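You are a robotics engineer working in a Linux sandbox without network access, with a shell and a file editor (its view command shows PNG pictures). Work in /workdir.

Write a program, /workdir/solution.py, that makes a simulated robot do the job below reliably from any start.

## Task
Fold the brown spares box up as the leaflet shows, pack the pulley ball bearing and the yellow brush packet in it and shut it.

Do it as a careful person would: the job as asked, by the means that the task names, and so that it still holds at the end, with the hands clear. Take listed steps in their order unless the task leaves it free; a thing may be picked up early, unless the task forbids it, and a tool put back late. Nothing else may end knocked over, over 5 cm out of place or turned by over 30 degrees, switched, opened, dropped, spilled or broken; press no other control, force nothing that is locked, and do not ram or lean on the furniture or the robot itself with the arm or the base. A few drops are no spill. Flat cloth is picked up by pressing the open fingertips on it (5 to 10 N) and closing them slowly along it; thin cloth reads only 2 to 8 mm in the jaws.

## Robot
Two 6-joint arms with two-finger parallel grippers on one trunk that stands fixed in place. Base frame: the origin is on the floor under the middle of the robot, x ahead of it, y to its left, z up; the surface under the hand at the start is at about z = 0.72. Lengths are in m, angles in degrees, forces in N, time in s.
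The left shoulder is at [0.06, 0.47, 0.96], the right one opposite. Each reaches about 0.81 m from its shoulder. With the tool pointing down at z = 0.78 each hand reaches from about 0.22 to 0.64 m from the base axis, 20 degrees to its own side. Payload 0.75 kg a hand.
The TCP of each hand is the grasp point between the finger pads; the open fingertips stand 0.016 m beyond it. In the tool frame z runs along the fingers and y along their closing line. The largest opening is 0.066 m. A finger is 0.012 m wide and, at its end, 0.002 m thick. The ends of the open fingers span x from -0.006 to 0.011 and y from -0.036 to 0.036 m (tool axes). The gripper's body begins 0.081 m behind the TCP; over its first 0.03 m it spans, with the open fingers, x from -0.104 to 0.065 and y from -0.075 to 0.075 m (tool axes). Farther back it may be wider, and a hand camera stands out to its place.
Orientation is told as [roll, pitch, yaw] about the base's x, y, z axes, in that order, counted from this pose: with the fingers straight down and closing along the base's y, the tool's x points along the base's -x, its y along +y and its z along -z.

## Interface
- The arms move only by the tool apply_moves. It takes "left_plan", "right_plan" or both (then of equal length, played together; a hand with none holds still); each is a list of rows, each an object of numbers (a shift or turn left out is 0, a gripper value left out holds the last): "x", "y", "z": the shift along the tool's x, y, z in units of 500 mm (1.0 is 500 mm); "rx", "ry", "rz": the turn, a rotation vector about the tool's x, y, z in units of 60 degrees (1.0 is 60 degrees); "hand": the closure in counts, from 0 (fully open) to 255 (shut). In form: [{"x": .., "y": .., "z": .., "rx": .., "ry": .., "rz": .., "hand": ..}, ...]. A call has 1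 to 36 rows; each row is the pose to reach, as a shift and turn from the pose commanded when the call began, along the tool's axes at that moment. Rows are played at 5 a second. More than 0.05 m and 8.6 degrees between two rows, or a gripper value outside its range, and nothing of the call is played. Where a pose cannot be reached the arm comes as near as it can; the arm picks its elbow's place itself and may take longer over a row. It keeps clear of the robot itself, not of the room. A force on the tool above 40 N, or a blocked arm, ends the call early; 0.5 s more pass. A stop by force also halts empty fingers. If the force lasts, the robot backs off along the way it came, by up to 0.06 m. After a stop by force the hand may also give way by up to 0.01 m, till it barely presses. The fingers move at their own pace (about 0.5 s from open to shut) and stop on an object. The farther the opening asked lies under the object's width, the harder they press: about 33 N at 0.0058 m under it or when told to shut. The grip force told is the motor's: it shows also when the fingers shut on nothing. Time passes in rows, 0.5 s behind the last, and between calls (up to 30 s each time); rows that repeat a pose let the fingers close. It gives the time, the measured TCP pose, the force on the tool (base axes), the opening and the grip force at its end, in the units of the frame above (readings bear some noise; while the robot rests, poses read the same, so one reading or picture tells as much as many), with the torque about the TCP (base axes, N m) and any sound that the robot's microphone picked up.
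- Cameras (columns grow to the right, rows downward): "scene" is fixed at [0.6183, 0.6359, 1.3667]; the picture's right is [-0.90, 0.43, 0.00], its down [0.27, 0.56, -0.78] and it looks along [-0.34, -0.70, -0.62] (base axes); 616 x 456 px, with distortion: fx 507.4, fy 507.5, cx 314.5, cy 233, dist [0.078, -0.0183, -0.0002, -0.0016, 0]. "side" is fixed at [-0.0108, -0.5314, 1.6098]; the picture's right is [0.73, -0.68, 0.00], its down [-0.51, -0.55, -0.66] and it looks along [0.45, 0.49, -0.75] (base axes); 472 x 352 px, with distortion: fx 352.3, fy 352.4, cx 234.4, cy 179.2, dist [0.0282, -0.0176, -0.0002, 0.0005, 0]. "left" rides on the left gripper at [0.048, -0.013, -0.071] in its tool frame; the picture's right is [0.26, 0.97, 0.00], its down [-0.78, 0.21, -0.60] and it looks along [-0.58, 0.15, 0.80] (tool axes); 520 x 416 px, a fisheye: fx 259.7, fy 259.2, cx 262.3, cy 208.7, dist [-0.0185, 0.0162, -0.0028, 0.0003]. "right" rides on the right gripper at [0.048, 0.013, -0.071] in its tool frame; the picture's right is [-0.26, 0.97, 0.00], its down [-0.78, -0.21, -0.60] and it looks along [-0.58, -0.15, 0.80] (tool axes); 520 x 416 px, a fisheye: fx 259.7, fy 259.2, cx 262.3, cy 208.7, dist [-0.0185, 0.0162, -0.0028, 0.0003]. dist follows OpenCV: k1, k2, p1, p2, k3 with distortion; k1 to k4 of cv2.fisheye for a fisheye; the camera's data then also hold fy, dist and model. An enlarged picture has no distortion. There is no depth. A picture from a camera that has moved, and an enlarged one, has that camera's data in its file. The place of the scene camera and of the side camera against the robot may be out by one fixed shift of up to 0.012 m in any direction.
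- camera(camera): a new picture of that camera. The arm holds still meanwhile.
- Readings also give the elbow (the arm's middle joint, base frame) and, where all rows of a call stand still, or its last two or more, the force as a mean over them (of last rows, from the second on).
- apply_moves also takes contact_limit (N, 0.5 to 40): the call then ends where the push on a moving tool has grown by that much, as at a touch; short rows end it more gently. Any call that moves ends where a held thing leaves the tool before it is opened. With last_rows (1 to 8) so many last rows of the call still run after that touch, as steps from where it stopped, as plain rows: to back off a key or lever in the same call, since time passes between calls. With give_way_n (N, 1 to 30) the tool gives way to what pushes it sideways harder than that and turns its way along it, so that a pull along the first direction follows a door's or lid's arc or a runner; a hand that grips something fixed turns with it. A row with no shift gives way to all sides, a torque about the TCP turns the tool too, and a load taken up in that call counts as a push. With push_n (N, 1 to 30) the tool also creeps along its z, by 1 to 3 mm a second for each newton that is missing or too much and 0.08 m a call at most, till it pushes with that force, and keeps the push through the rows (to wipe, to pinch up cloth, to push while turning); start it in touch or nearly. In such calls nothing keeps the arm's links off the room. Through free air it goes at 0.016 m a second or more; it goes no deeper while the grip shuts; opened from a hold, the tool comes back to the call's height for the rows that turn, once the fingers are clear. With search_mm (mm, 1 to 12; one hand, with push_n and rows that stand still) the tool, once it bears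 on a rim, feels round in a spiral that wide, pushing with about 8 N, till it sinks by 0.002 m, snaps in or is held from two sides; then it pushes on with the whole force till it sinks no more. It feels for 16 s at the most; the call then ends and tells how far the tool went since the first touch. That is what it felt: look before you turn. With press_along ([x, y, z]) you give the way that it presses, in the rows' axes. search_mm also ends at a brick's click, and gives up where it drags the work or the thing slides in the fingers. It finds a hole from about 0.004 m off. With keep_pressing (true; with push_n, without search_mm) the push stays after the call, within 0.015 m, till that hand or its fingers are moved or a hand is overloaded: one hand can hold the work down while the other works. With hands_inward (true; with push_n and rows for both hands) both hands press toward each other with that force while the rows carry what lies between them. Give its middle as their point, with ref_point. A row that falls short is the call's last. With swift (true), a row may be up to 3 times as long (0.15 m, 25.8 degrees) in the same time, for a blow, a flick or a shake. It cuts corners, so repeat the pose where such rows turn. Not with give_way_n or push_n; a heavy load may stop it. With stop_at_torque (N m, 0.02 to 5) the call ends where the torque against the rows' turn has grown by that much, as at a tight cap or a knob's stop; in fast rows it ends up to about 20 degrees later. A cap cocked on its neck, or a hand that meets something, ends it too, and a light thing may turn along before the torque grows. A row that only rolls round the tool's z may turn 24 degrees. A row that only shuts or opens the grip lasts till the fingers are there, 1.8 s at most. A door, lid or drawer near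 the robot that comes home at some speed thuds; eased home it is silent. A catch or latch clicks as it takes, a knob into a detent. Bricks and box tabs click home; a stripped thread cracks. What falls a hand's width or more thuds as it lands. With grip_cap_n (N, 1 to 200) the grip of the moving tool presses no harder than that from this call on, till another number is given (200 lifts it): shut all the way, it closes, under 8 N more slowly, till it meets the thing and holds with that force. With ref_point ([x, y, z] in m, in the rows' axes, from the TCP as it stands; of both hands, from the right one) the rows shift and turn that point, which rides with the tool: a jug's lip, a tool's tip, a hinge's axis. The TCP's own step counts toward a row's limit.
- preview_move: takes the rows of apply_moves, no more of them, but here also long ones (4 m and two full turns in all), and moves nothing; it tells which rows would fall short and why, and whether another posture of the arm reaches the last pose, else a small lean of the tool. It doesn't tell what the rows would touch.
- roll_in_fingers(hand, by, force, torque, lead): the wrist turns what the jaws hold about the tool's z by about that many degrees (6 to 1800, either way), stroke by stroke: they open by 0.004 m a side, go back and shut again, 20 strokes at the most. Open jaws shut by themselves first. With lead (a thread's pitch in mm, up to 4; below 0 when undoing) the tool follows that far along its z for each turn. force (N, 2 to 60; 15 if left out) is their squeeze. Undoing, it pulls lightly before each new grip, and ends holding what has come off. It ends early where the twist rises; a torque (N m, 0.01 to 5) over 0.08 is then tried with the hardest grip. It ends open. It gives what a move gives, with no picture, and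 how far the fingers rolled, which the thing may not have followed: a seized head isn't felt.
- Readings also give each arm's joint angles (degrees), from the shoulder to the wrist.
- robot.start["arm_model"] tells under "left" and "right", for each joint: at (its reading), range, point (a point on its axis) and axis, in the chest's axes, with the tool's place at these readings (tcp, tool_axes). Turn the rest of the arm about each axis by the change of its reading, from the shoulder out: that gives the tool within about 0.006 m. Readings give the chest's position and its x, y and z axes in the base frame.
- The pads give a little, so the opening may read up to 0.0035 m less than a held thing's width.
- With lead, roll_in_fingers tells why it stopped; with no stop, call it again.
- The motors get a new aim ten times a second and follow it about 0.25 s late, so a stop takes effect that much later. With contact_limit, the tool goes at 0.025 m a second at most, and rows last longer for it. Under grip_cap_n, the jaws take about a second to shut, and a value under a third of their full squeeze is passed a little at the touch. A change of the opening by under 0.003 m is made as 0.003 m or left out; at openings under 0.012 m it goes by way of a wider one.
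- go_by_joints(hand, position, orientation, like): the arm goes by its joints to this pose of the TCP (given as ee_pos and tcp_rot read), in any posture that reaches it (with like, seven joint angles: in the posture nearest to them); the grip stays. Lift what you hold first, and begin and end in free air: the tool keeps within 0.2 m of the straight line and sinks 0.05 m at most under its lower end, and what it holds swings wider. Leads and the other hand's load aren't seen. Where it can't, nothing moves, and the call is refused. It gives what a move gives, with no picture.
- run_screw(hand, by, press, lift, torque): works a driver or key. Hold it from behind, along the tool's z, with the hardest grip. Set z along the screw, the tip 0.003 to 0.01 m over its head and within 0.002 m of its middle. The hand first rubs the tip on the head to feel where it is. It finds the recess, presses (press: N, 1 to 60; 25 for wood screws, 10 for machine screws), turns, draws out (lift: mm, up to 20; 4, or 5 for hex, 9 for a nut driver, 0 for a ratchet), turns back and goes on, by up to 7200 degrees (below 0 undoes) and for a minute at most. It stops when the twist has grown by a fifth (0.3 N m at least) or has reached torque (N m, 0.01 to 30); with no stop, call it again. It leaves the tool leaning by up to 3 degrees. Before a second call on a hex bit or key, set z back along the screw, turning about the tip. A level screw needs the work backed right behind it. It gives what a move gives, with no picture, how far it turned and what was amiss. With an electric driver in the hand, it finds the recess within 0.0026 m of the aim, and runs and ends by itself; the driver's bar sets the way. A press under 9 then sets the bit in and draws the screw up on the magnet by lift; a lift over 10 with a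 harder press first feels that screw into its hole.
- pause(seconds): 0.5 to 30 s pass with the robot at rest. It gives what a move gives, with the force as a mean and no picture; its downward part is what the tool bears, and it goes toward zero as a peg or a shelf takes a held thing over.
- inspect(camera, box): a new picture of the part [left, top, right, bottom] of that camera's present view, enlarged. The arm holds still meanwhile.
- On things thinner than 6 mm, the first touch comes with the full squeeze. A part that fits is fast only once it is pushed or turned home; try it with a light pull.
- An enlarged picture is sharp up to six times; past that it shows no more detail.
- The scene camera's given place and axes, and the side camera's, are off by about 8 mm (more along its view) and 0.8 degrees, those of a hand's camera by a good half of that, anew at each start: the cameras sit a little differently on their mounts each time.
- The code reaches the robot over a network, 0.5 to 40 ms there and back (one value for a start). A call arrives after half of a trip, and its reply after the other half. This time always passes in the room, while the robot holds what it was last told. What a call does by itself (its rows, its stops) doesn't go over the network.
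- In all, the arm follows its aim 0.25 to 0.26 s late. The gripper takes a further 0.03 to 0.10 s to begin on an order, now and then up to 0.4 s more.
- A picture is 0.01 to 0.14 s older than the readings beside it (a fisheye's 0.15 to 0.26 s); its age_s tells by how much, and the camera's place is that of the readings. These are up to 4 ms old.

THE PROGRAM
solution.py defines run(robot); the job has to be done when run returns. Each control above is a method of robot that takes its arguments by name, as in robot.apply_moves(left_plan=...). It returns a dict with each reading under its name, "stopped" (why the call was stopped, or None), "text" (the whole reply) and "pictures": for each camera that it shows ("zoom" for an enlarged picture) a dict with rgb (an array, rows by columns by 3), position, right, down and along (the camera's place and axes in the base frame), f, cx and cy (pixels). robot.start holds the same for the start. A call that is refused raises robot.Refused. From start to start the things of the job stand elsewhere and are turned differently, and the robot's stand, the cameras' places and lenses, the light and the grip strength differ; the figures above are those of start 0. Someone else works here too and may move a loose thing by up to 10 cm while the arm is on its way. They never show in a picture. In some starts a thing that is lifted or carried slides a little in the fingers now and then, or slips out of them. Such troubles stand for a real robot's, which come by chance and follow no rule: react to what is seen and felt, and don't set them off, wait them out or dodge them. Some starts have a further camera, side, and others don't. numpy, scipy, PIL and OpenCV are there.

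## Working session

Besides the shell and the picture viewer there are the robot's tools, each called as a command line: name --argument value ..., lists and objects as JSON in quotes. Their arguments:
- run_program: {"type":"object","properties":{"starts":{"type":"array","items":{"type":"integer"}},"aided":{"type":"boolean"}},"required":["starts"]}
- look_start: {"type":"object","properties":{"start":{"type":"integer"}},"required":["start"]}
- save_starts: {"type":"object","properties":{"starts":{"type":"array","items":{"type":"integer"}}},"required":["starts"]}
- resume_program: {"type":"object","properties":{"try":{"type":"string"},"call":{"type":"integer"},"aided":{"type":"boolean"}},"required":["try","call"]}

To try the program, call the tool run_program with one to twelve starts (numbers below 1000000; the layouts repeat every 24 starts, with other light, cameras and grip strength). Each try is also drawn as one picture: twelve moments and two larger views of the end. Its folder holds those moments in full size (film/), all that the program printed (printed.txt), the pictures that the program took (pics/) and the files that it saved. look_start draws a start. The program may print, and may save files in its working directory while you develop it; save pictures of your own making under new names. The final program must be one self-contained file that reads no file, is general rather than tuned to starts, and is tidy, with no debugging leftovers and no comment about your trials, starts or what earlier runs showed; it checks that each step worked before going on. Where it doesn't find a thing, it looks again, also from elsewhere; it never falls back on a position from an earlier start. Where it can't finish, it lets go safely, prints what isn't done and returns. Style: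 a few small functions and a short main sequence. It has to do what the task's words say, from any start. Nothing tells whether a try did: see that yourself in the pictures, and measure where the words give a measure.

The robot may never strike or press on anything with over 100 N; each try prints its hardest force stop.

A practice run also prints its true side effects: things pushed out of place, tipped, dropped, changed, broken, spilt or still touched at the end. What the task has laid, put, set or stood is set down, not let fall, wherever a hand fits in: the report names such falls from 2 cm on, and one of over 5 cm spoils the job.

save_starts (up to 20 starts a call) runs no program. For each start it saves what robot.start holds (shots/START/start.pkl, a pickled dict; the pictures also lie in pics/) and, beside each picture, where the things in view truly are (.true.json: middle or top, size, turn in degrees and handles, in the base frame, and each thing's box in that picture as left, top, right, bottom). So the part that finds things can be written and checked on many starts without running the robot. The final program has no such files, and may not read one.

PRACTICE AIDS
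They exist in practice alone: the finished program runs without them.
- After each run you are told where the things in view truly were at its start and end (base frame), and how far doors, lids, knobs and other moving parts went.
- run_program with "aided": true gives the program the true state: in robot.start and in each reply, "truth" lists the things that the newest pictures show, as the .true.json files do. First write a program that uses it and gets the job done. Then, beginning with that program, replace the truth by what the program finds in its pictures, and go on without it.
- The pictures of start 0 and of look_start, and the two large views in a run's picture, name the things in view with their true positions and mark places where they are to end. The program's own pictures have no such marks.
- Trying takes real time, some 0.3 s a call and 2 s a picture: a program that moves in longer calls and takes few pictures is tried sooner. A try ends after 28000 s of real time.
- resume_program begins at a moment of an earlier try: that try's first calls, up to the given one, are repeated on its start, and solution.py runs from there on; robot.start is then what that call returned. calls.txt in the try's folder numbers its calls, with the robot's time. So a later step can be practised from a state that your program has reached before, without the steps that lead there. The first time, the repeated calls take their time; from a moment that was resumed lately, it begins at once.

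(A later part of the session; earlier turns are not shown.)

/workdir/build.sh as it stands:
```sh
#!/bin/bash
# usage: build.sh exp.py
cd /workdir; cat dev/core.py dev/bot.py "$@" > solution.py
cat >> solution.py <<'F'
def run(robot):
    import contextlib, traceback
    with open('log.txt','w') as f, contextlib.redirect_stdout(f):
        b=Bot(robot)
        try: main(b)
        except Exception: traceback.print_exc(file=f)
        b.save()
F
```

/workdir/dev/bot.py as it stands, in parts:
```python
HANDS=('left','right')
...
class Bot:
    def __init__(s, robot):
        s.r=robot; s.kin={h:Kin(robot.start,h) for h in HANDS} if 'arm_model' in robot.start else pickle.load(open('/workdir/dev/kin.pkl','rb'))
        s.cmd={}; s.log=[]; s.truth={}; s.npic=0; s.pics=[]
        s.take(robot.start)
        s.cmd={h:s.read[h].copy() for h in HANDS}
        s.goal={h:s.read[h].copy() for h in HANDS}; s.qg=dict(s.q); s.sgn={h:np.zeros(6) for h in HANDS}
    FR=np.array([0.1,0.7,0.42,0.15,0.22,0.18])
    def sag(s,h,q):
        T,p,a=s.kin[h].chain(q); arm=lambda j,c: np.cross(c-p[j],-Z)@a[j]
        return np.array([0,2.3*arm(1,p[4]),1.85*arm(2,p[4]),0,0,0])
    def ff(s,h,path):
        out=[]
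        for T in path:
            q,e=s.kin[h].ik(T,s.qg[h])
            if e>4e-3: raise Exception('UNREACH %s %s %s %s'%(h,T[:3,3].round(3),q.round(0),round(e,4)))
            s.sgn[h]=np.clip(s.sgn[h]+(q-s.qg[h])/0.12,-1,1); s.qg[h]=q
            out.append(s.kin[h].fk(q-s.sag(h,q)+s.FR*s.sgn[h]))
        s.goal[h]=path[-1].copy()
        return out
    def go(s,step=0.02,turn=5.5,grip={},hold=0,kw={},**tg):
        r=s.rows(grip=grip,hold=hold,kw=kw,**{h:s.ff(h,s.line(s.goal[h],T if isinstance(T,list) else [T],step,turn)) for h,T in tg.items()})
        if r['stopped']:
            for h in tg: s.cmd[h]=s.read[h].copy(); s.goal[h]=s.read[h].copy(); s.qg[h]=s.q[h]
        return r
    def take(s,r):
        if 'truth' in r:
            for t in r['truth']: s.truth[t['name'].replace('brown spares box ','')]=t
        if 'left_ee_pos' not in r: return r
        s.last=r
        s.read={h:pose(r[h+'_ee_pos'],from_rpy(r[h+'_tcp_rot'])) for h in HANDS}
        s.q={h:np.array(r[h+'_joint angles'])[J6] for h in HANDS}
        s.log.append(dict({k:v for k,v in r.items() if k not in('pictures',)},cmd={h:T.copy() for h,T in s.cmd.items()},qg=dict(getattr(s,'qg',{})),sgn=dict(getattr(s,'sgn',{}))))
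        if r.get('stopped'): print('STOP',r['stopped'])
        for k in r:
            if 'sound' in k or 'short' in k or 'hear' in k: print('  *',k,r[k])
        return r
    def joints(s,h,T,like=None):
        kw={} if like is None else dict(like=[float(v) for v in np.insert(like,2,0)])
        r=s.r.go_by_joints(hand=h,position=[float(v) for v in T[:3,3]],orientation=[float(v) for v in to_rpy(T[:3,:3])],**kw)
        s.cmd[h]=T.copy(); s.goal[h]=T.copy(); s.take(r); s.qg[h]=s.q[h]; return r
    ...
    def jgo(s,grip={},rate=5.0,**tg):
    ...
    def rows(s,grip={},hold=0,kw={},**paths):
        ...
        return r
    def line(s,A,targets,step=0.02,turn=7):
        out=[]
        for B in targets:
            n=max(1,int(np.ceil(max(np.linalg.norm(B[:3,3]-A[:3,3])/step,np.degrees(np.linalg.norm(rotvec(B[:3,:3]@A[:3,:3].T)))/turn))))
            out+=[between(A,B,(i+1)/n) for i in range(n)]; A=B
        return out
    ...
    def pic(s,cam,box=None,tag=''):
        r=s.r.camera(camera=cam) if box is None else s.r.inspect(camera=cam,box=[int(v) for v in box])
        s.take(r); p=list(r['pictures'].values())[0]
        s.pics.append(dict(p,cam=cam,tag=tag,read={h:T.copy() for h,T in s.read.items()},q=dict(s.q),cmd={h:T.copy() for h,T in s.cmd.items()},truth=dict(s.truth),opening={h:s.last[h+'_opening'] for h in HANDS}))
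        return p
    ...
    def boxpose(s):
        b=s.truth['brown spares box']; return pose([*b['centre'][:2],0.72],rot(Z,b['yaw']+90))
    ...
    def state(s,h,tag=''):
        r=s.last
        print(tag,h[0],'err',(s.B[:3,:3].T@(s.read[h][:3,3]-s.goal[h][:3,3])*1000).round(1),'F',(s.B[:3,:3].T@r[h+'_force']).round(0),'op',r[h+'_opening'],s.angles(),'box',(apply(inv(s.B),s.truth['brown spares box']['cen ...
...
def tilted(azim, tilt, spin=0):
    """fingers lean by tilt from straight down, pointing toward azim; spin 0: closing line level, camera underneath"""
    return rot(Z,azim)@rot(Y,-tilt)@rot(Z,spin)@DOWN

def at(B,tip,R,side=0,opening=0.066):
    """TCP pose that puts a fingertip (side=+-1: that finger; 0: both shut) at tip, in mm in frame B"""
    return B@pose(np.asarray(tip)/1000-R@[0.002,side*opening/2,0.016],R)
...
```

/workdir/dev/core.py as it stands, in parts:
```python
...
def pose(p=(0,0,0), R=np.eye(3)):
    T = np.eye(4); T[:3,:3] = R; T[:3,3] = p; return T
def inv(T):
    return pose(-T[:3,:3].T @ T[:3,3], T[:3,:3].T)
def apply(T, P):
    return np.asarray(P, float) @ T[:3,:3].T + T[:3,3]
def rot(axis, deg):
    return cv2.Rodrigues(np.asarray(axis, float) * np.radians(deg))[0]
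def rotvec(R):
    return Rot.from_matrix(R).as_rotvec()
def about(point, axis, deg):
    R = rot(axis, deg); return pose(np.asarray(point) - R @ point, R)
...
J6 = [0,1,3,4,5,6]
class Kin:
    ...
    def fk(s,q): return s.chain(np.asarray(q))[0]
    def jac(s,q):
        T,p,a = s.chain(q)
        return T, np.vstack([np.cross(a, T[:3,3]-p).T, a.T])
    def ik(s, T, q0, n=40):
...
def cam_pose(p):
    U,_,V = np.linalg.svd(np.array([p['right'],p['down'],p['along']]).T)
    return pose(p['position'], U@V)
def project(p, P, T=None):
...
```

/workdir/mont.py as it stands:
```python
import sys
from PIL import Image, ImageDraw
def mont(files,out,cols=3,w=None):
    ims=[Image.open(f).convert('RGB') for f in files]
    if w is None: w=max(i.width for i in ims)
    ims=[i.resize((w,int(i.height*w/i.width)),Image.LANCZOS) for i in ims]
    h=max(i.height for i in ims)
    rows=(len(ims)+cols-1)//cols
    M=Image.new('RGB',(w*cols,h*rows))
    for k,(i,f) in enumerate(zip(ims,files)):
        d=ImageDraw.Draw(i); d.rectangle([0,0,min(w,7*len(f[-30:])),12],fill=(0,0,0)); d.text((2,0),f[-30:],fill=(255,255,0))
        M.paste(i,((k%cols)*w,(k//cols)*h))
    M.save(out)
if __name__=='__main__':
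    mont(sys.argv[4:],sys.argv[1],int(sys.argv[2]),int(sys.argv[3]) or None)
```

View /tmp/m.png

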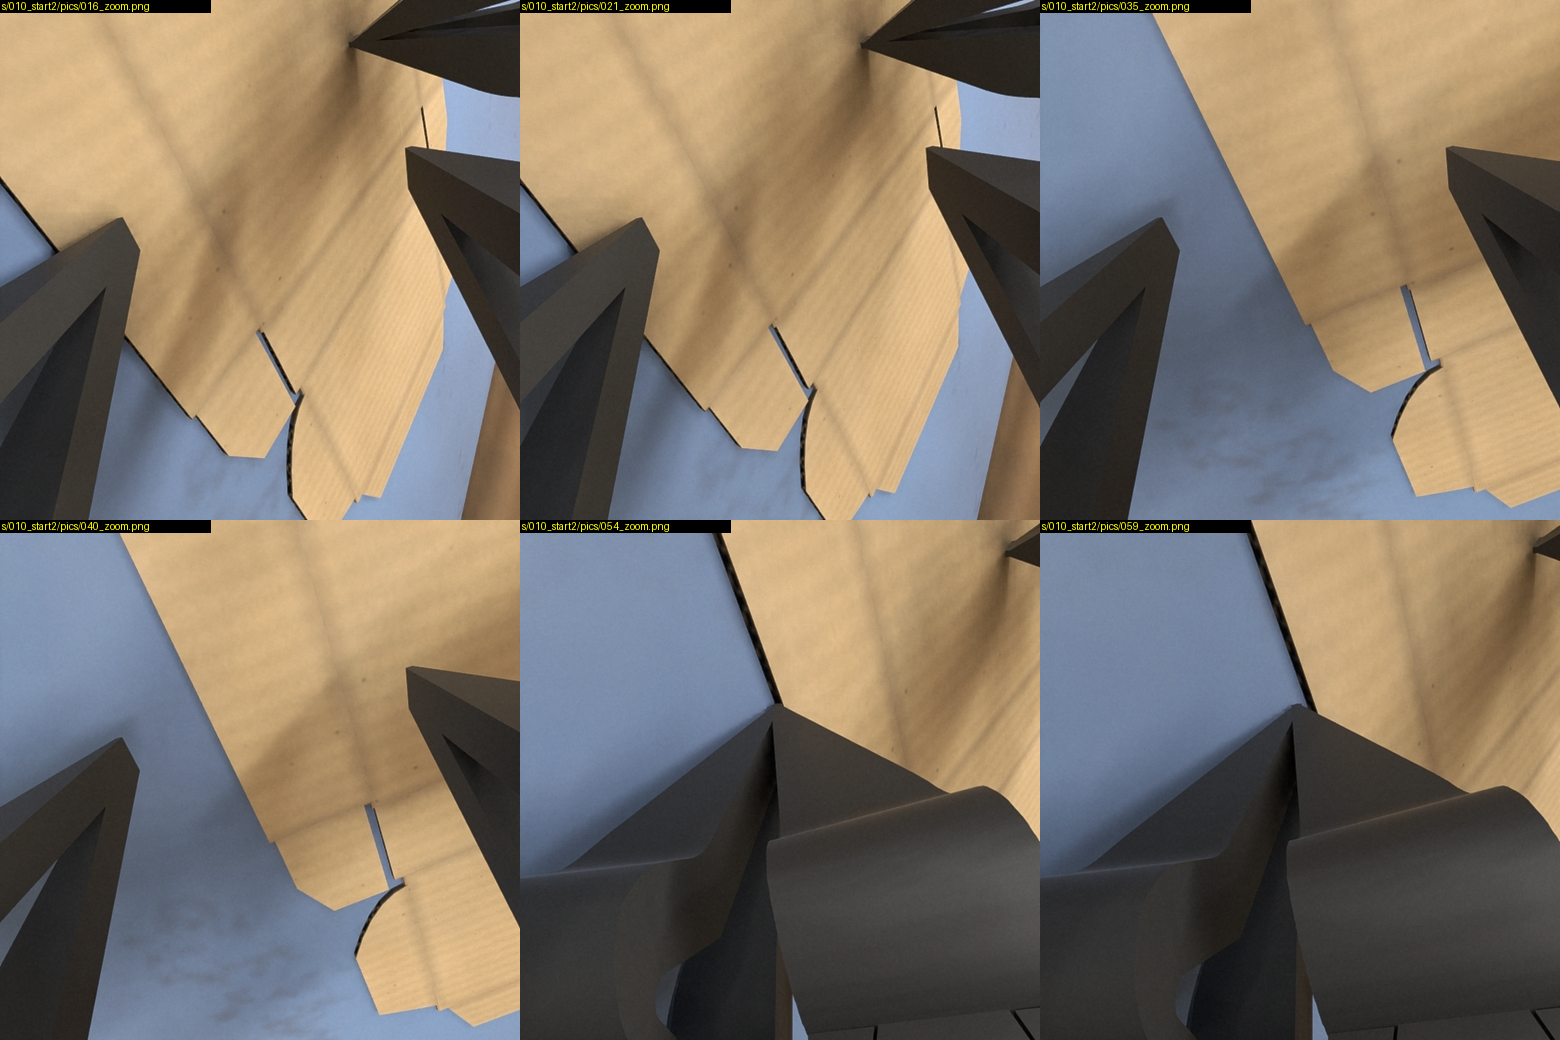

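```bash
cd /workdir; cat > /tmp/a.py <<'E'
import sys; sys.path.insert(0,'/workdir/dev')
from core import *
np.set_printoptions(suppress=True,linewidth=200)
for run,h,rng in(('008_start19','left',range(5,11)),('009_start19','left',list(range(6,12))+list(range(16,22))+list(range(46,50))),('010_start2','left',range(3,5)),('010_start2','right',range(6,8))):
    D=pickle.load(open(f'runs/{run}/data.pkl','rb')); K=Kin(D['start'],h); print(run)
    for i in rng:
        L=D['log'][i]
        q=np.array(L[h+'_joint angles'])[J6]; qc,e=K.ik(L['cmd'][h],q)
        T,J=K.jac(q)
        print(i,'err',(q-qc).round(1),'tau',(J.T@np.r_[L[h+'_force'],L[h+'_moment']]).round(1),'F',L[h+'_force'],L[h+'_moment'])
E
python /tmp/a.py
```

```text
008_start19
5 err [ 0.1  0.3  0.   0.3  0.2 -0.3] tau [ 0.  -1.5 -1.3  0.3  0.1  0. ] F [1.0, -1.0, 2.5] [0.12, -0.09, 0.2]
6 err [ 0.1  0.3 -0.3  0.   0.5  0.1] tau [-0.6 -1.6 -1.3  0.5  0.3  0. ] F [1.5, 0.0, 2.9] [0.08, -0.17, 0.22]
7 err [-0.1  0.3  0.7 -0.1 -0.  -0.1] tau [ 0.7 -0.7  2.1 -0.6 -1.7 -0.1] F [-7.0, 3.2, 5.5] [-0.09, 0.16, -0.23]
8 err [-0.1 -0.2  0.8 -0.4 -0.3  0.7] tau [ 0.6 -3.2  2.6 -0.8 -2.4  0.1] F [-11.6, 5.8, 14.0] [0.58, 0.02, 0.08]
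9 err [-1.8 -0.   1.  -1.  -0.9  1.4] tau [-1.9 -4.1  3.2 -1.3 -2.6  0.2] F [-12.6, 13.3, 18.2] [0.52, 0.3, -0.04]
10 err [-2.4 -0.2  1.1 -1.3 -1.   2.1] tau [-2.  -4.5  4.3 -1.6 -3.2  0.3] F [-16.0, 15.6, 21.1] [0.68, 0.38, 0.0]
009_start19
6 err [ 0.2  0.3 -0.1  0.1  0.5  0.3] tau [ 0.2 -1.6 -1.3  0.7  0.1  0.1] F [1.1, -1.8, 2.9] [0.04, -0.14, 0.25]
7 err [ 0.2  0.3  0.1 -0.   0.5  0.1] tau [-0.4 -1.6 -1.3  0.4  0.1  0. ] F [1.6, -0.3, 3.0] [0.1, -0.09, 0.09]
8 err [ 0.1 -0.2  0.5 -0.9 -0.7  1.4] tau [-0.  -3.2  1.7 -0.5 -2.3  0.1] F [-8.1, 6.0, 13.0] [0.21, 0.36, -0.19]
9 err [-1.7  0.6  0.8 -0.7 -0.4  1.2] tau [-0.4  1.7  2.1 -0.7 -0.3  0.1] F [-3.4, 3.3, -1.7] [-0.11, 0.15, 0.0]
10 err [-0.9  1.7  0.5 -0.4  0.3 -0.1] tau [-1.3  2.6  1.  -0.7  1.  -0. ] F [1.5, 2.7, -6.2] [0.06, 0.01, -0.07]
11 err [-1.2  2.   0.4 -0.1  0.3 -0.6] tau [-1.8  3.2  0.9 -0.8  1.6 -0.1] F [2.7, 2.9, -8.3] [0.14, -0.11, -0.02]
16 err [-0.1  1.9  0.6 -0.  -0.3 -0.2] tau [ 0.1  3.3  1.6 -0.3  0.1 -0. ] F [0.5, -0.5, -7.6] [-0.07, 0.05, -0.02]
17 err [-0.1 -0.3  0.6 -0.5 -1.   1.7] tau [ 0.2 -4.1  4.  -0.6 -3.2  0.2] F [-16.2, 10.2, 18.2] [0.66, -0.24, 0.27]
18 err [-1.8 -0.4  1.3 -0.3 -0.7  1.7] tau [-1.3 -2.9  5.8 -1.  -3.8  0.4] F [-18.1, 15.1, 17.8] [0.64, -0.08, 0.46]
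19 err [-0.1  1.4  0.6  0.  -0.1 -0.1] tau [ 0.4  2.1  1.6 -0.3 -0.3 -0.1] F [-1.9, 0.5, -3.8] [0.08, -0.13, -0.02]
20 err [-0.1  1.7  0.5  0.2  0.  -0.4] tau [ 0.   2.9  1.9 -0.3 -0.1  0. ] F [-1.9, 1.1, -5.8] [-0.1, -0.26, 0.13]
21 err [-0.1  2.   0.3  0.5  0.4 -0.8] tau [-0.9  2.4 -0.7 -0.1  1.4  0. ] F [5.6, -2.2, -8.4] [-0.07, -0.23, 0.12]
46 err [ 0.   0.7  0.6 -0.2  0.   0. ] tau [ 0.1 -0.2  0.7  0.1  0.6  0. ] F [-2.1, 1.4, 1.8] [0.02, 0.14, 0.03]
47 err [-0.2  1.6  0.7 -0.  -0.2 -0.2] tau [-0.   2.6  1.  -0.1 -0.4 -0. ] F [0.3, -0.1, -6.3] [-0.15, -0.28, -0.01]
48 err [-0.1  1.9  0.5 -0.  -0.3 -0.2] tau [ 0.2  1.6 -1.3  0.  -1.6 -0. ] F [4.9, -4.3, -7.1] [-0.19, -0.22, -0.02]
49 err [-0.   1.9  0.3 -0.1 -0.4  0. ] tau [-0.5  0.9 -3.1 -0.1 -2.6  0.1] F [9.7, -6.5, -7.8] [-0.21, -0.17, 0.05]
010_start2
3 err [-0.   0.3  0.1 -0.2  0.   0.3] tau [-0.1 -1.7 -1.1  0.  -0.1 -0. ] F [0.9, -0.4, 3.5] [0.07, 0.04, -0.05]
4 err [-0.  -1.4  0.6 -0.3  1.3  0.9] tau [ 0.1 -8.4  1.6 -0.1  3.8  0. ] F [-13.2, 13.0, 27.2] [0.43, 0.18, -0.03]
010_start2
6 err [-0.1  0.3  0.1 -0.4  0.2  0.2] tau [ 0.1 -2.  -1.5  0.  -0.5  0.1] F [0.5, 1.6, 3.8] [-0.25, 0.16, -0.06]
7 err [-0.  -1.   1.2 -0.6  0.7  0.7] tau [-0.2 -6.9  3.1 -0.   0.  -0. ] F [-10.8, -20.4, 23.5] [-1.13, 0.57, 0.01]
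```

```bash
cd /workdir; python - <<'E'
s=open('dev/bot.py').read()
s=s.replace("def ff(s,h,path):\n        out=[]\n        for T in path:","KP=np.array([45,265,227,50,90,10.])\n    def ff(s,h,path,F=None):\n        out=[]; F0=s.force[h]; F=F0*0 if F is None else np.asarray(F,float); s.force[h]=F\n        for i,T in enumerate(path):")
s=s.replace("out.append(s.kin[h].fk(q-s.sag(h,q)+s.FR*s.sgn[h]))","f=F0+(F-F0)*(i+1)/len(path); J=s.kin[h].jac(q)[1]\n            dq=np.degrees(J.T@np.r_[f,np.cross(T[:3,:3]@s.tip[h],f)]/s.KP)\n            out.append(s.kin[h].fk(q-s.sag(h,q)+s.FR*s.sgn[h]+dq))")
s=s.replace("s.sgn={h:np.zeros(6) for h in HANDS}","s.sgn={h:np.zeros(6) for h in HANDS}; s.force={h:np.zeros(3) for h in HANDS}; s.tip={h:np.array([0.002,0,0.016]) for h in HANDS}")
s=s.replace("def go(s,step=0.02,turn=5.5,grip={},hold=0,kw={},**tg):\n        r=s.rows(grip=grip,hold=hold,kw=kw,**{h:s.ff(h,s.line(s.goal[h],T if isinstance(T,list) else [T],step,turn)) for h,T in tg.items()})",
"def go(s,step=0.02,turn=5.5,grip={},hold=0,kw={},F={},n=1,**tg):\n        r=s.rows(grip=grip,hold=hold,kw=kw,**{h:s.ff(h,s.line(s.goal[h],T if isinstance(T,list) else [T],step,turn,n),F.get(h)) for h,T in tg.items()})")
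s=s.replace("def line(s,A,targets,step=0.02,turn=7):","def line(s,A,targets,step=0.02,turn=7,least=1):").replace("n=max(1,int(np.ceil(max(np.linalg.norm(B[:3,3]-A","n=max(least,int(np.ceil(max(np.linalg.norm(B[:3,3]-A")
s=s.replace("if r.get('stopped'): print('STOP',r['stopped'])","if r.get('stopped'): raise Exception(r['stopped'])")
open('dev/bot.py','w').write(s)
E
cat > dev/e3.py <<'E'
def main(b):
    B=b.B=b.boxpose(); W=lambda *v: B[:3,:3]@v
    b.joints('left',pose([0.40,0.25,0.95],tilted(0,0)))
    b.joints('right',pose([0.38,-0.15,0.95],tilted(0,0)))
    Rh=tilted(-10,45,-90)
    b.jgo(right=at(B,[130,0,40],Rh),grip={'right':0})
    b.go(right=at(B,[130,0,1],Rh),step=0.008); b.state('right')
    b.go(right=b.goal['right'],F={'right':[0,0,-15]},n=4); b.state('right')
    for tilt,op in((55,0.066),(25,0.066),(45,0.0)):
        print('=====',tilt,op)
        Rw=tilted(180,tilt,-90)     # tool y along push direction
        side=(1 if (Rw@Y)@[1,0,-1]>0 else -1); b.tip['left']=np.array([0.002,side*op/2,0.016])
        du=apply(inv(B),b.truth['brown spares box']['centre'])[0]*1000
        f=lambda u,z: at(B,[u+du,0,z],Rw,side,op)
        b.jgo(left=f(251,30),grip={'left':op})
        b.go(left=f(251,-2),step=0.006); b.state('left')
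        for fu in (3,6,8):
            b.go(left=f(245,-2),n=4,F={'left':W(-fu,0,0)}); b.state('left',fu)
        for z in (0,2,4,6,9,12,16):
            b.go(left=f(245,z),step=0.001,F={'left':W(-8,0,0)}); b.state('left',z)
            if z in(0,6): b.pic('left',[130,90,390,290])
        b.go(left=[f(262,16),f(262,40)],n=4); b.state('left')
E
./build.sh dev/e3.py
```

```text
(no output)
```

run_program --starts '[19]' --aided true

```text
start 19: the program ran to its end; ended at 106 s after 55 calls; force stops 0; side effects: spares box lid is still touched; picture: runs/011_start19/film.png
truly, at the start (base frame, m): brown spares box middle [0.399, -0.02, 0.721], turned -9.0 degrees; pulley ball bearing middle [0.325, 0.304, 0.731], turned 34.0 degrees; brown spares box inside top [0.399, -0.018, 0.723], turned -9.0 degrees; yellow brush packet middle [0.377, -0.205, 0.731], turned -129.0 degrees; brown spares box inner wall middle [0.378, -0.144, 0.721], turned to 0.0 degrees (shut 90.0, open 0.0); brown spares box wall top middle [0.382, -0.122, 0.721], turned to -0.0 degrees (shut 90.0, open 0.0); brown spares box left front ear middle [0.286, -0.084, 0.721], turned to -0.0 degrees (shut 90.0, open 0.0); brown spares box front wall middle [0.386, -0.1, 0.721], turned to -0.0 degrees (shut 90.0, open 0.0); brown spares box left lid wing middle [0.335, 0.153, 0.721], turned to 0.0 degrees (shut 90.0, open 0.0); brown spares box left back ear middle [0.313, 0.076, 0.721], turned to 0.0 degrees (shut 90.0, open 0.0); brown spares box left side middle [0.299, -0.003, 0.721], turned to 0.0 degrees (shut 90.0, open 0.0); brown spares box lid middle [0.425, 0.136, 0.721], turned to -0.0 degrees (shut 90.0, open 0.0); brown spares box right front ear middle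 [0.485, -0.117, 0.721], turned to -0.0 degrees (shut 90.0, open 0.0); brown spares box back wall middle [0.412, 0.061, 0.721], turned to -0.0 degrees (shut 90.0, open 0.0); brown spares box lid flap middle [0.436, 0.206, 0.721], turned to 0.0 degrees (shut 90.0, open 0.0); brown spares box right side middle [0.499, -0.036, 0.721], turned to 0.0 degrees (shut 90.0, open 0.0)
truly, at the end (base frame, m): brown spares box middle [0.4, -0.016, 0.722], turned -10.0 degrees; pulley ball bearing middle [0.325, 0.304, 0.731], turned 34.0 degrees; brown spares box inside top [0.401, -0.014, 0.723], turned -10.0 degrees; yellow brush packet middle [0.377, -0.205, 0.731], turned -129.0 degrees; brown spares box lid middle [0.427, 0.139, 0.721], turned to 0.1 degrees (shut 90.0, open 0.0); brown spares box back wall middle [0.414, 0.064, 0.721], turned to -0.1 degrees (shut 90.0, open 0.0); brown spares box lid flap middle [0.438, 0.207, 0.729], turned to 29.7 degrees (shut 90.0, open 0.0); brown spares box left lid wing middle [0.337, 0.157, 0.722], turned to 0.4 degrees (shut 90.0, open 0.0); brown spares box left back ear middle [0.314, 0.08, 0.722], turned to 0.0 degrees (shut 90.0, open 0.0); brown spares box right lid wing middle [0.517, 0.126, 0.722], turned to 0.2 degrees (shut 90.0, open 0.0); brown spares box right back ear middle [0.513, 0.046, 0.722], turned to -0.0 degrees (shut 90.0, open 0.0); brown spares box left side middle [0.301, 0.001, 0.722], turned to 0.0 degrees (shut 90.0, open 0.0); brown spares box right side middle [0.5, -0.033, 0.722], turned to 0.0 degrees (shut 90.0, open 0.0); brown spares box front wall middle [0.387, -0.096, 0.722], turned to -0.0 degrees (shut 90.0, open 0.0); brown spares box left front ear middle [0.287, -0.081, 0.722], turned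 to 0.0 degrees (shut 90.0, open 0.0); brown spares box wall top middle [0.383, -0.119, 0.722], turned to -0.0 degrees (shut 90.0, open 0.0)
truly, parts that move: brown spares box inner wall turns from 90 (shut) to 0 (open) degrees: 0 at the start, 0 to 0 on the way, 0 at the end; brown spares box wall top turns from 90 (shut) to 0 (open) degrees: -0 at the start, -0 to -0 on the way, -0 at the end; brown spares box left front ear turns from 90 (shut) to 0 (open) degrees: -0 at the start, -0 to -0 on the way, 0 at the end; brown spares box front wall turns from 90 (shut) to 0 (open) degrees: -0 at the start, -0 to -0 on the way, -0 at the end; brown spares box left lid wing turns from 90 (shut) to 0 (open) degrees: 0 at the start, 0 to 0.4 on the way, 0.4 at the end; brown spares box left back ear turns from 90 (shut) to 0 (open) degrees: 0 at the start, 0 to 0 on the way, 0 at the end; brown spares box left side turns from 90 (shut) to 0 (open) degrees: 0 at the start, 0 to 0 on the way, 0 at the end; brown spares box lid turns from 90 (shut) to 0 (open) degrees: -0 at the start, -0 to 0.2 on the way, 0.1 at the end
```

```bash
cd /workdir; d=$(ls -d runs/*|tail -1); cat $d/log.txt | head -80; python mont.py /tmp/m.png 3 400 $(ls $d/pics/*zoom.png)
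```

```text
jgo right [54. 56. 67. 43. 18. 37.]
 r err [ 2.6 -2.2  8.5] F [-9.  4. 11.] op 0.0  box [ 3. -1.  2.] -1
 r err [ 3.2 -2.5  7.4] F [-5.  1. 24.] op 0.0  box [ 4. -0.  2.] -1
===== 55 0.066
jgo left [  12.   41.  105. -110.  -60.  -50.]
 l err [ 0.2 -0.1  1.1] F [1. 9. 9.] op 0.0655  box [ 4. -0.  2.] -1
3 l err [ 2.3 -2.2  1.2] F [4. 6. 6.] op 0.0658  box [ 4. -0.  2.] -1
6 l err [-2.1 -2.8  1.2] F [11.  3.  7.] op 0.0658  box [ 4. -0.  2.] -1
8 l err [-2.3 -2.8  1.3] F [11.  8.  7.] op 0.0661  box [ 4. -0.  2.] -1
0 l err [-2.3 -2.5 -0.7] F [10. -6. -9.] op 0.0661  box [ 4. -0.  2.] -1
2 l err [-2.3  0.3 -1.5] F [ 11.  -9. -10.] op 0.0661 lfp=2 box [ 4. -0.  2.] -1
4 l err [-2.7  1.6 -1.9] F [  9. -10. -10.] op 0.0661 lfp=3 box [ 4. -0.  2.] -1
6 l err [-2.7  2.  -2. ] F [ 10. -10. -10.] op 0.0661 lfp=7 box [ 4. -0.  2.] -1
9 l err [-3.6  2.  -1.9] F [  9.  -9. -11.] op 0.0661 lfp=12 box [ 4. -0.  2.] -1
12 l err [-4.7  2.1 -1.4] F [  8. -11. -11.] op 0.0661 lfp=19 box [ 4. -0.  2.] -1
16 l err [-6.9  2.2 -0.4] F [  6. -11. -10.] op 0.0661 lfp=28 box [ 4. -0.  2.] -1
 l err [-0.2  1.7 -2.2] F [-1. -9. -8.] op 0.0661 lfp=8 box [ 4. -0.  2.] -1
===== 25 0.066
jgo left [ 25.  34. 102.  37.  43. 169.]
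 l err [ 0.4 -0.2  1.9] F [ 5. 10.  9.] op 0.0661 lfp=8 box [ 4. -0.  2.] -1
3 l err [ 2.8 -2.5  1.7] F [10. 11. 12.] op 0.0661 lfp=8 box [ 4. -0.  2.] -1
6 l err [-3.2 -1.6  2. ] F [11.  7.  8.] op 0.0661 lfp=8 box [ 4. -0.  2.] -1
8 l err [-3.4 -1.7  1.9] F [14.  8.  6.] op 0.0661 lfp=8 box [ 4. -0.  2.] -1
0 l err [-3.5 -1.3  0.1] F [11. -3. -7.] op 0.0661 lfp=8 box [ 4. -0.  2.] -1
2 l err [-3.3 -1.4 -0.4] F [ 9. -7. -7.] op 0.0661 lfp=11 box [ 4. -0.  2.] -1
4 l err [-3.7 -1.1 -0.2] F [  7. -11.  -8.] op 0.0661 lfp=15 box [ 4. -0.  2.] -1
6 l err [-4.6 -1.2 -0.1] F [ 8. -9. -8.] op 0.0661 lfp=20 box [ 4. -0.  2.] -1
9 l err [-5.7 -0.9  0.7] F [  6. -14. -10.] op 0.0661 lfp=27 box [ 4. -0.  2.] -1
12 l err [-7.8 -0.3  1.4] F [  4. -13.  -9.] op 0.0661 lfp=35 box [ 4. -0.  2.] -1
16 l err [-13.9   4.    1.3] F [  3. -12.  -8.] op 0.0661 lfp=50 box [ 4. -0.  2.] -1
 l err [ 0.3  1.1 -2. ] F [-2. -9. -7.] op 0.0661 lfp=22 box [ 4. -0.  2.] -1
===== 45 0.0
jgo left [  12.   40.  105. -117.  -53.  -45.]
 l err [ 1.7 -1.4  0.5] F [2. 9. 9.] op 0.0 lfp=22 box [ 4. -0.  2.] -1
3 l err [-7.6  1.2  0.4] F [2. 2. 4.] op 0.0 lfp=22 box [ 4. -0.  2.] -1
6 l err [-7.7  1.1  0.4] F [7. 4. 5.] op 0.0 lfp=22 box [ 4. -0.  2.] -1
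8 l err [-7.8  1.1  0.5] F [12.  2.  6.] op 0.0 lfp=23 box [ 4. -0.  2.] -1
0 l err [-8.7  1.   0.8] F [ 9. -5. -6.] op 0.0 lfp=28 box [ 4. -0.  2.] -1
2 l err [-11.8   1.1   3.9] F [  7. -12.  -7.] op 0.0 lfp=39 box [ 4. -0.  2.] -1
4 l err [-13.7   2.7   3.2] F [ 4. -9. -7.] op 0.0 lfp=44 box [ 4. -0.  2.] -1
6 l err [-14.5   3.3   2. ] F [ 5. -6. -7.] op 0.0 lfp=46 box [ 4. -0.  2.] -1
9 l err [-16.    4.4   0.3] F [  3. -11. -10.] op 0.0 lfp=50 box [ 4. -0.  2.] -1
12 l err [-18.5   5.6  -0.1] F [  3. -13. -13.] op 0.0 lfp=56 box [ 4. -0.  2.] -1
16 l err [-20.2   8.2  -1.3] F [  1. -12. -13.] op 0.0 lfp=62 box [ 4. -0.  2.] -1
 l err [-0.7  0.5 -0.7] F [ -0. -10.  -9.] op 0.0 lfp=30 box [ 4. -0.  2.] -1
```

```bash
cd /workdir
cat > dev/vision.py <<'E'
TABLE=0.72; HALF=0.0015
def sym(pts): return pts+[(u,-v) for u,v in pts[::-1]]
PANELS={ # parent, point on the crease, crease axis, outline (mm, flat)
 'floor':(None,(0,0),X,sym([(-61.5,81.5),(61.5,81.5)])),
 'front':('floor',(-61.5,0),Y,sym([(-100.6,82.9),(-61.5,82.9)])),
 'rim':('front',(-100.6,0),Y,sym([(-107.4,79),(-100.6,79)])),
 'inner':('rim',(-107.4,0),Y,sym([(-144,75.8),(-107.4,78.6)])),
 'back':('floor',(61.5,0),-Y,sym([(61.5,81.5),(100.6,81.5)])),
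 'lid':('back',(100.6,0),-Y,sym([(100.6,78.2),(213.5,78.2)])),
 'flap':('lid',(213.5,0),-Y,sym([(213.5,72.7),(244.5,60.8)]))}
for sg,k in((1,'L'),(-1,'R')):
    m=lambda pts:[(u,sg*v) for u,v in pts[::sg]]
    PANELS['side'+k]=('floor',(0,sg*81.5),sg*X,m([(-58.5,81.5),(-58.5,120.6),(58.5,120.6),(58.5,81.5)]))
    PANELS['fear'+k]=('side'+k,(-58.2,0),Y,m([(-108.2,84.8),(-108.2,108.4),(-88.1,118.7),(-58.2,118.7),(-58.2,84.8)]))
    PANELS['bear'+k]=('side'+k,(58.2,0),-Y,m([(58.2,85.3),(58.2,119),(84.3,119),(104.2,109),(104.2,85.3)]))
    PANELS['wing'+k]=('lid',(0,sg*77),sg*X,m([(106.6,77),(107.8,83.5),(111.8,89.4),(118.7,95.7),(128.7,102.3),(140.8,108.6),(194.9,108.6),(207,77)]))
    PANELS['tab'+k]=('inner',(0,0),Y,m([(-146.8,29.5),(-146.8,60.3),(-144,62.1),(-144,27.5)]))
NAMES=list(PANELS)
TRUTHNAME={'front':'front wall','rim':'wall top','inner':'inner wall','back':'back wall','lid':'lid','flap':'lid flap'}
for k,w in(('L','left'),('R','right')): TRUTHNAME.update({'side'+k:w+' side','fear'+k:w+' front ear','bear'+k:w+' back ear','wing'+k:w+' lid wing'})
def frames(ang):
    out={}
    for n,(parent,p,axis,_) in PANELS.items():
        out[n]=np.eye(4) if parent is None else out[parent]@about([p[0]/1000,p[1]/1000,HALF],axis,ang[n]) if ang.get(n) else out[parent]
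    return np.array(list(out.values()))
def outline_samples(spacing=0.005):
    S=[]; sides=[]
    for i,(n,(_,_,_,poly)) in enumerate(PANELS.items()):
        P=np.array(poly)/1000; E=np.roll(P,-1,0)-P; Ln=np.linalg.norm(E,axis=1); E=E/Ln[:,None]; N=np.c_[-E[:,1],E[:,0]]
        sides.append((N,(N*P).sum(1)))
        for p,e,l,nn in zip(P,E,Ln,N):
            k=int(l/spacing)
            S+=[[i,*(p+e*l*(j+0.5)/k),*e,*nn] for j in range(k)]
    return np.array(S),sides
SAMPLES,SIDES=outline_samples()
def hits(F,eye,P,grow=0.0):
    """per panel: the share of the way from eye to P at which the ray meets it (inf if not)"""
    out=np.full((len(F),len(P)),np.inf)
    for i,(T,(N,d)) in enumerate(zip(F,SIDES)):
        Ti=inv(T); e=apply(Ti,eye); D=apply(Ti,P)-e
        t=(HALF+np.sign(e[2]-HALF)*HALF-e[2])/np.where(np.abs(D[:,2])<1e-9,1e-9,D[:,2])
        ok=(t>0)&((e[:2]+t[:,None]*D[:,:2])@N.T<=d+grow).all(1)
        out[i,ok]=t[ok]
    return out
def cardness(rgb):
    im=rgb.astype('f4'); r,b=im[...,0],im[...,2]
    blue=(b>1.15*r)&(b>50)
    k=np.median(r[blue]/b[blue]) if blue.sum()>200 else 0.7
    return r-k*b
def sample(im,uv):
    return cv2.remap(im,uv[...,0].astype('f4'),uv[...,1].astype('f4'),cv2.INTER_LINEAR,borderValue=0)
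def find_edges(pic,C,ang,reach):
    """C: camera pose in the box frame. Returns panel index, local points, normals, found pixels"""
    F=frames(ang); idx=SAMPLES[:,0].astype(int); eye=C[:3,3]; Fi=F[idx]
    tr=lambda L: np.einsum('nij,nj->ni',Fi[:,:3,:3],L)+Fi[:,:3,3]
    loc=np.c_[SAMPLES[:,1:3],np.full(len(idx),HALF)]
    view=eye-tr(loc); dist=np.linalg.norm(view,axis=1); facing=(view*Fi[:,:3,2]).sum(1)/dist
    loc[:,2]+=np.sign(facing)*HALF
    z=np.zeros((len(idx),1)); P=tr(loc); out=np.c_[SAMPLES[:,5:7],z]
    uv=project(pic,P,C); t=project(pic,tr(loc+1e-4*np.c_[SAMPLES[:,3:5],z]),C)-uv
    n=np.c_[-t[:,1],t[:,0]]/np.linalg.norm(t,axis=1)[:,None]
    o=((project(pic,tr(loc+1e-3*out),C)-uv)*n).sum(1); n*=np.sign(o)[:,None]; o=np.abs(o)+1e-6
    H,W=pic['rgb'].shape[:2]
    ok=(np.abs(facing)>0.15)&(uv>6).all(1)&(uv<[W-6,H-6]).all(1)&(apply(inv(C),P)[:,2]>0.25*dist)
    ok&=hits(F,eye,P,0.001).min(0)>1-0.004/dist
    for px in(1.5,5): ok&=np.isinf(hits(F,eye,tr(loc+1e-3*out*np.minimum(px/o,15)[:,None])).min(0))
    idx,loc,uv,n=idx[ok],loc[ok],uv[ok],n[ok]
    if not len(idx): return idx,loc,n,uv
    s=np.arange(-reach-8,reach+8.1,0.5); line=uv[:,None]+n[:,None]*s[None,:,None]
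    if 'card' not in pic: pic['card']=cardness(pic['rgb'])
    c=sample(pic['card'],line); rgb=sample(pic['rgb'].astype('f4'),line)
    from scipy.ndimage import gaussian_filter1d, maximum_filter1d
    g=-gaussian_filter1d(c,1.6,axis=1,order=1)
    blue=(rgb[...,2]>1.08*rgb[...,0])&(rgb[...,2]>35)
    inner=np.roll(c,5,1); outer=np.roll(c,-5,1)
    good=(inner>20)&(outer<0.4*inner)&np.roll(maximum_filter1d(blue,9,axis=1),-9,1)&(np.abs(s)<=reach)&(g>=np.roll(g,1,1))&(g>=np.roll(g,-1,1))&(g>0.05*inner)
    score=np.where(good,1/(1+np.abs(s)/reach)*g/np.maximum(inner,20),0); j=score.argmax(1); r=np.arange(len(j)); ok=score[r,j]>0
    j=np.clip(j,1,len(s)-2); a,b,d=g[r,j-1],g[r,j],g[r,j+1]
    off=s[j]+0.25*(a-d)/np.minimum(a-2*b+d,-1e-6)
    return idx[ok],loc[ok],n[ok],(uv+n*off[:,None])[ok]
def fit(pic,C0,ang,free={},sig=(0.008,3.0),reaches=(24,14,7,4)):
    names=list(free); x=np.zeros(6+len(names))
    S=np.r_[[sig[0]]*3,[np.radians(sig[1])]*3,[free[n] for n in names]]
    def state(x):
        d=x*S; return pose(C0[:3,3]+d[:3],cv2.Rodrigues(d[3:6])[0]@C0[:3,:3]),dict(ang,**{n:ang.get(n,0)+v for n,v in zip(names,d[6:])})
    for reach in reaches:
        idx,loc,n,uv=find_edges(pic,*state(x),reach)
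        def res(x):
            C,a=state(x); F=frames(a)[idx]
            return ((project(pic,np.einsum('nij,nj->ni',F[:,:3,:3],loc)+F[:,:3,3],C)-uv)*n).sum(1)
        for it in range(4):
            r=res(x); J=np.array([(res(x+1e-3*e)-r)/1e-3 for e in np.eye(len(x))]).T
            sc=reach/(3+it*1.5); w=1/(1+(r/sc)**2)**2/(4*sc**2+1)
            A=J.T@(J*w[:,None])+np.eye(len(x)); x=x-np.linalg.solve(A,J.T@(w*r)+x)
    r=res(x); C,a=state(x)
    return dict(C=C,ang=a,n=int((np.abs(r)<1).sum()),tot=len(r),rms=float(np.sqrt(np.mean(np.minimum(r*r,1)))) if len(r) else 1,sd=np.sqrt(np.diag(np.linalg.inv(A)))*S,uv=uv,r=r,idx=idx)
def overlay(pic,C,ang,f=None,k=2):
    im=cv2.resize(pic['rgb'],None,fx=k,fy=k,interpolation=cv2.INTER_CUBIC); F=frames(ang); idx=SAMPLES[:,0].astype(int)
    P=np.einsum('nij,nj->ni',F[idx,:3,:3],np.c_[SAMPLES[:,1:3],np.full(len(idx),HALF)])+F[idx,:3,3]
    for u in project(pic,P,C): cv2.circle(im,tuple(((u+.5)*k).astype(int).clip(-9999,9999).tolist()),1,(255,255,255),-1)
    if f:
        for u,r in zip(f['uv'],f['r']): cv2.circle(im,tuple(((u+.5)*k).astype(int).tolist()),2,(0,255,0) if abs(r)<1 else (255,0,0),-1)
    return im
def truth_box(tr):
    b=tr['brown spares box']; return pose([*b['centre'][:2],TABLE],rot(Z,b['yaw']+90)),{n:tr[t]['now'] for n,t in TRUTHNAME.items() if t in tr}
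E
cat > dev/off.py <<'E'
import sys,glob,os
for f in ('core','bot','vision'): exec(open(f'/workdir/dev/{f}.py').read())
def load(n=-1):
    d=sorted(glob.glob('/workdir/runs/*'))[n] if n<0 else glob.glob('/workdir/runs/%03d_*'%n)[0]
    return pickle.load(open(d+'/data.pkl','rb'))
def sheet(ims,cols=3,w=600,out='/tmp/m.png'):
    ims=[cv2.resize(i,(w,int(w*i.shape[0]/i.shape[1])),interpolation=cv2.INTER_AREA) for i in ims]; h=max(i.shape[0] for i in ims)
    M=np.zeros((h*((len(ims)+cols-1)//cols),w*cols,3),'u1')
    for k,i in enumerate(ims): M[k//cols*h:k//cols*h+i.shape[0],k%cols*w:k%cols*w+w]=i
    cv2.imwrite(out,M[...,::-1])
E
cat > /tmp/a.py <<'E'
exec(open('/workdir/dev/off.py').read())
D=load(5); ims=[]; out=[]
for p in D['pics']:
    if p['tag']!='cal': continue
    B,a=truth_box(p['truth']); C0=inv(B)@cam_pose(p); t0=time.time()
    f=fit(p,C0,{},reaches=(30,20,12,7,4)); h=p['cam']
    Tr=p['read'][h]; M=inv(Tr)@cam_pose(p); Tt=B@f['C']@inv(M)
    E=inv(Tr)@Tt
    out.append((h,p['q'][h],Tr,Tt,f['n'],f['sd']))
    print(h[0],f['n'],f['tot'],round(f['rms'],2),'sd',(f['sd'][:3]*1000).round(1),'dp',((Tt-Tr)[:3,3]*1000).round(1),'drot tool',np.degrees(rotvec(E[:3,:3])).round(1),'q',p['q'][h].round(0))
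    ims.append(overlay(p,f['C'],{},f))
pickle.dump(out,open('/tmp/cal.pkl','wb'))
sheet(ims[:3]+ims[16:19])
E
python /tmp/a.py
```

```text
l 131 131 0.22 sd [2.7 2.7 1.7] dp [ 1.8  1.1 -4.4] drot tool [0.1 0.6 2. ] q [ 59.  30.  79.   1.  61. -88.]
l 84 87 0.32 sd [0.7 0.7 0.8] dp [-0.5 -2.5 -3.7] drot tool [-0.3 -0.   2.6] q [ 46.  48.  78.  20.  25. -23.]
l 129 129 0.2 sd [1.  1.2 0.9] dp [ 3.6  1.3 -3. ] drot tool [-2.1 -0.7  1.7] q [56. 43. 68.  1. 71. 12.]
l 147 147 0.22 sd [0.9 0.9 0.6] dp [ 3.1 -0.5 -2.6] drot tool [-0.9  0.3  2.2] q [ 63.  37.  77. -13.  53. -45.]
l 104 104 0.2 sd [2.5 3.4 1.2] dp [ 1.   1.4 -4. ] drot tool [-0.6 -2.4  1.9] q [48. 54. 44.  4. 67. 75.]
l 125 125 0.28 sd [1.  1.5 1. ] dp [ 0.6 -0.8 -3.2] drot tool [0.4 0.9 1.9] q [ 52.  54.  51.   6.  59. -85.]
l 95 97 0.23 sd [1.2 2.2 1.7] dp [ 2.  -3.5  1.1] drot tool [ 0.7 -1.8  2.2] q [ 67.  41.  92. -54.  40. 151.]
l 128 128 0.14 sd [1.3 2.2 1. ] dp [ 2.8 -2.3  0.7] drot tool [-0.8 -2.   2.5] q [ 70.  31.  89. -49.  44.  57.]
l 107 107 0.13 sd [2.2 3.2 1.3] dp [ 0.8 -2.2 -1.8] drot tool [-0.5 -1.   2.8] q [ 60.  28.  91. -27.  24.  37.]
l 134 134 0.16 sd [1.  2.  0.8] dp [ 1.5  0.5 -4.8] drot tool [-1.7 -0.2  1.8] q [51. 46. 55. 16. 66. -2.]
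l 76 76 0.14 sd [2.7 4.8 2.3] dp [ 1.8 -0.3 -1.7] drot tool [-0.7 -1.6  2.1] q [ 57.  61.  31. -10.  57.  57.]
l 113 114 0.18 sd [1.1 1.6 2.2] dp [-3.9 -1.3 -6.8] drot tool [ 1.2 -1.3  1.9] q [  36.   36.   78.   47.   51. -170.]
l 84 84 0.16 sd [3.1 3.6 2.9] dp [-2.9 -2.2 -5.9] drot tool [ 0.6 -0.1  2.4] q [ 50.  36.  77.  34.  36. -95.]
l 107 107 0.16 sd [0.8 1.5 0.6] dp [ 2.9 -1.9  0.1] drot tool [ 0.4 -2.4  2.4] q [ 70.  44.  85. -43.  47. 116.]
l 133 133 0.25 sd [1.6 0.9 0.7] dp [ 0.3  0.3 -4.3] drot tool [-1.1 -1.1  2.6] q [55. 38. 94. 16. 29. 44.]
l 110 112 0.32 sd [0.6 1.  1. ] dp [ 2.1 -0.3 -2.6] drot tool [ 0.1 -2.6  1.9] q [ 60.  61.  41.  -9.  62. 113.]
r 129 129 0.19 sd [1.  2.1 0.4] dp [ 1.4 -3.7  8.9] drot tool [ 3.8 -1.   0.2] q [54. 39. 73.  6. 62. 30.]
r 105 105 0.2 sd [1.1 2.5 1. ] dp [-2.3 -5.4  7.2] drot tool [ 3.   0.7 -0.6] q [52. 39. 74. 16. 47.  0.]
r 64 65 0.23 sd [3.2 3.3 1.9] dp [ 0.3 -4.1  7.5] drot tool [ 1.2  2.6 -0. ] q [ 50.  55.  55.  14.  60. -61.]
r 102 102 0.14 sd [2.2 2.2 0.8] dp [-0.2 -0.2 11.4] drot tool [-0.9 -2.9  0.3] q [ 53.  36.  77. -15.  60. 134.]
r 91 92 0.2 sd [1.8 2.  1.8] dp [-2.4 -4.6  5.6] drot tool [ 2.1  2.  -0.6] q [ 38.  46.  72.  23.  50. -35.]
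r 79 79 0.19 sd [2.4 4.  2.9] dp [-2.8 -5.2  1.4] drot tool [-0.3  2.1 -0.1] q [ 43.  49.  55.  31.  54. -89.]
r 107 109 0.26 sd [0.6 2.1 0.4] dp [ 0.2 -3.8  9.1] drot tool [ 3.8 -0.7  0.2] q [50. 54. 55.  7. 63. 25.]
r 147 147 0.21 sd [1.1 1.8 1.7] dp [ 1.1 -2.3  9.3] drot tool [0.  3.  0.6] q [ 46.  32.  80.   1.  66. -94.]
r 74 77 0.28 sd [1.4 1.2 0.8] dp [-2.2 -3.6  4.9] drot tool [ 2.   2.  -1.1] q [ 51.  40.  85.  30.  41. -35.]
r 116 116 0.18 sd [2.  2.4 1. ] dp [-2.6 -2.   7.4] drot tool [-0.   1.4 -1.1] q [ 58.  24.  99.   0.  32. -83.]
r 73 74 0.32 sd [1.4 2.5 4.9] dp [-1.7 -1.8  1.1] drot tool [-0.7  0.5 -0.3] q [  48.   57.   51.   16.   57. -120.]
r 96 99 0.28 sd [0.9 1.6 0.7] dp [ 2.2 -1.3 11. ] drot tool [3.4 1.5 0.4] q [ 51.  53.  58.  -2.  68. -22.]
r 103 103 0.23 sd [1.8 2.  0.9] dp [-0.5 -2.8  8.7] drot tool [1.9 2.6 0.1] q [ 51.  36.  75.   4.  58. -56.]
r 102 102 0.15 sd [3.4 4.9 1.3] dp [-3.8 -0.6 12. ] drot tool [ 0.  -3.2  0.1] q [ 54.  36.  70. -21.  58. 108.]
r 82 82 0.17 sd [2.5 4.4 3.9] dp [-5.2  2.9 12.7] drot tool [ 2.4 -1.  -0.7] q [ 65.  38.  83. -52.  39.  28.]
r 75 75 0.21 sd [1.6 1.4 1.3] dp [-4.1 -4.5  3.2] drot tool [ 0.2  2.2 -0.6] q [ 48.  48.  75.  42.  42. -77.]
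```

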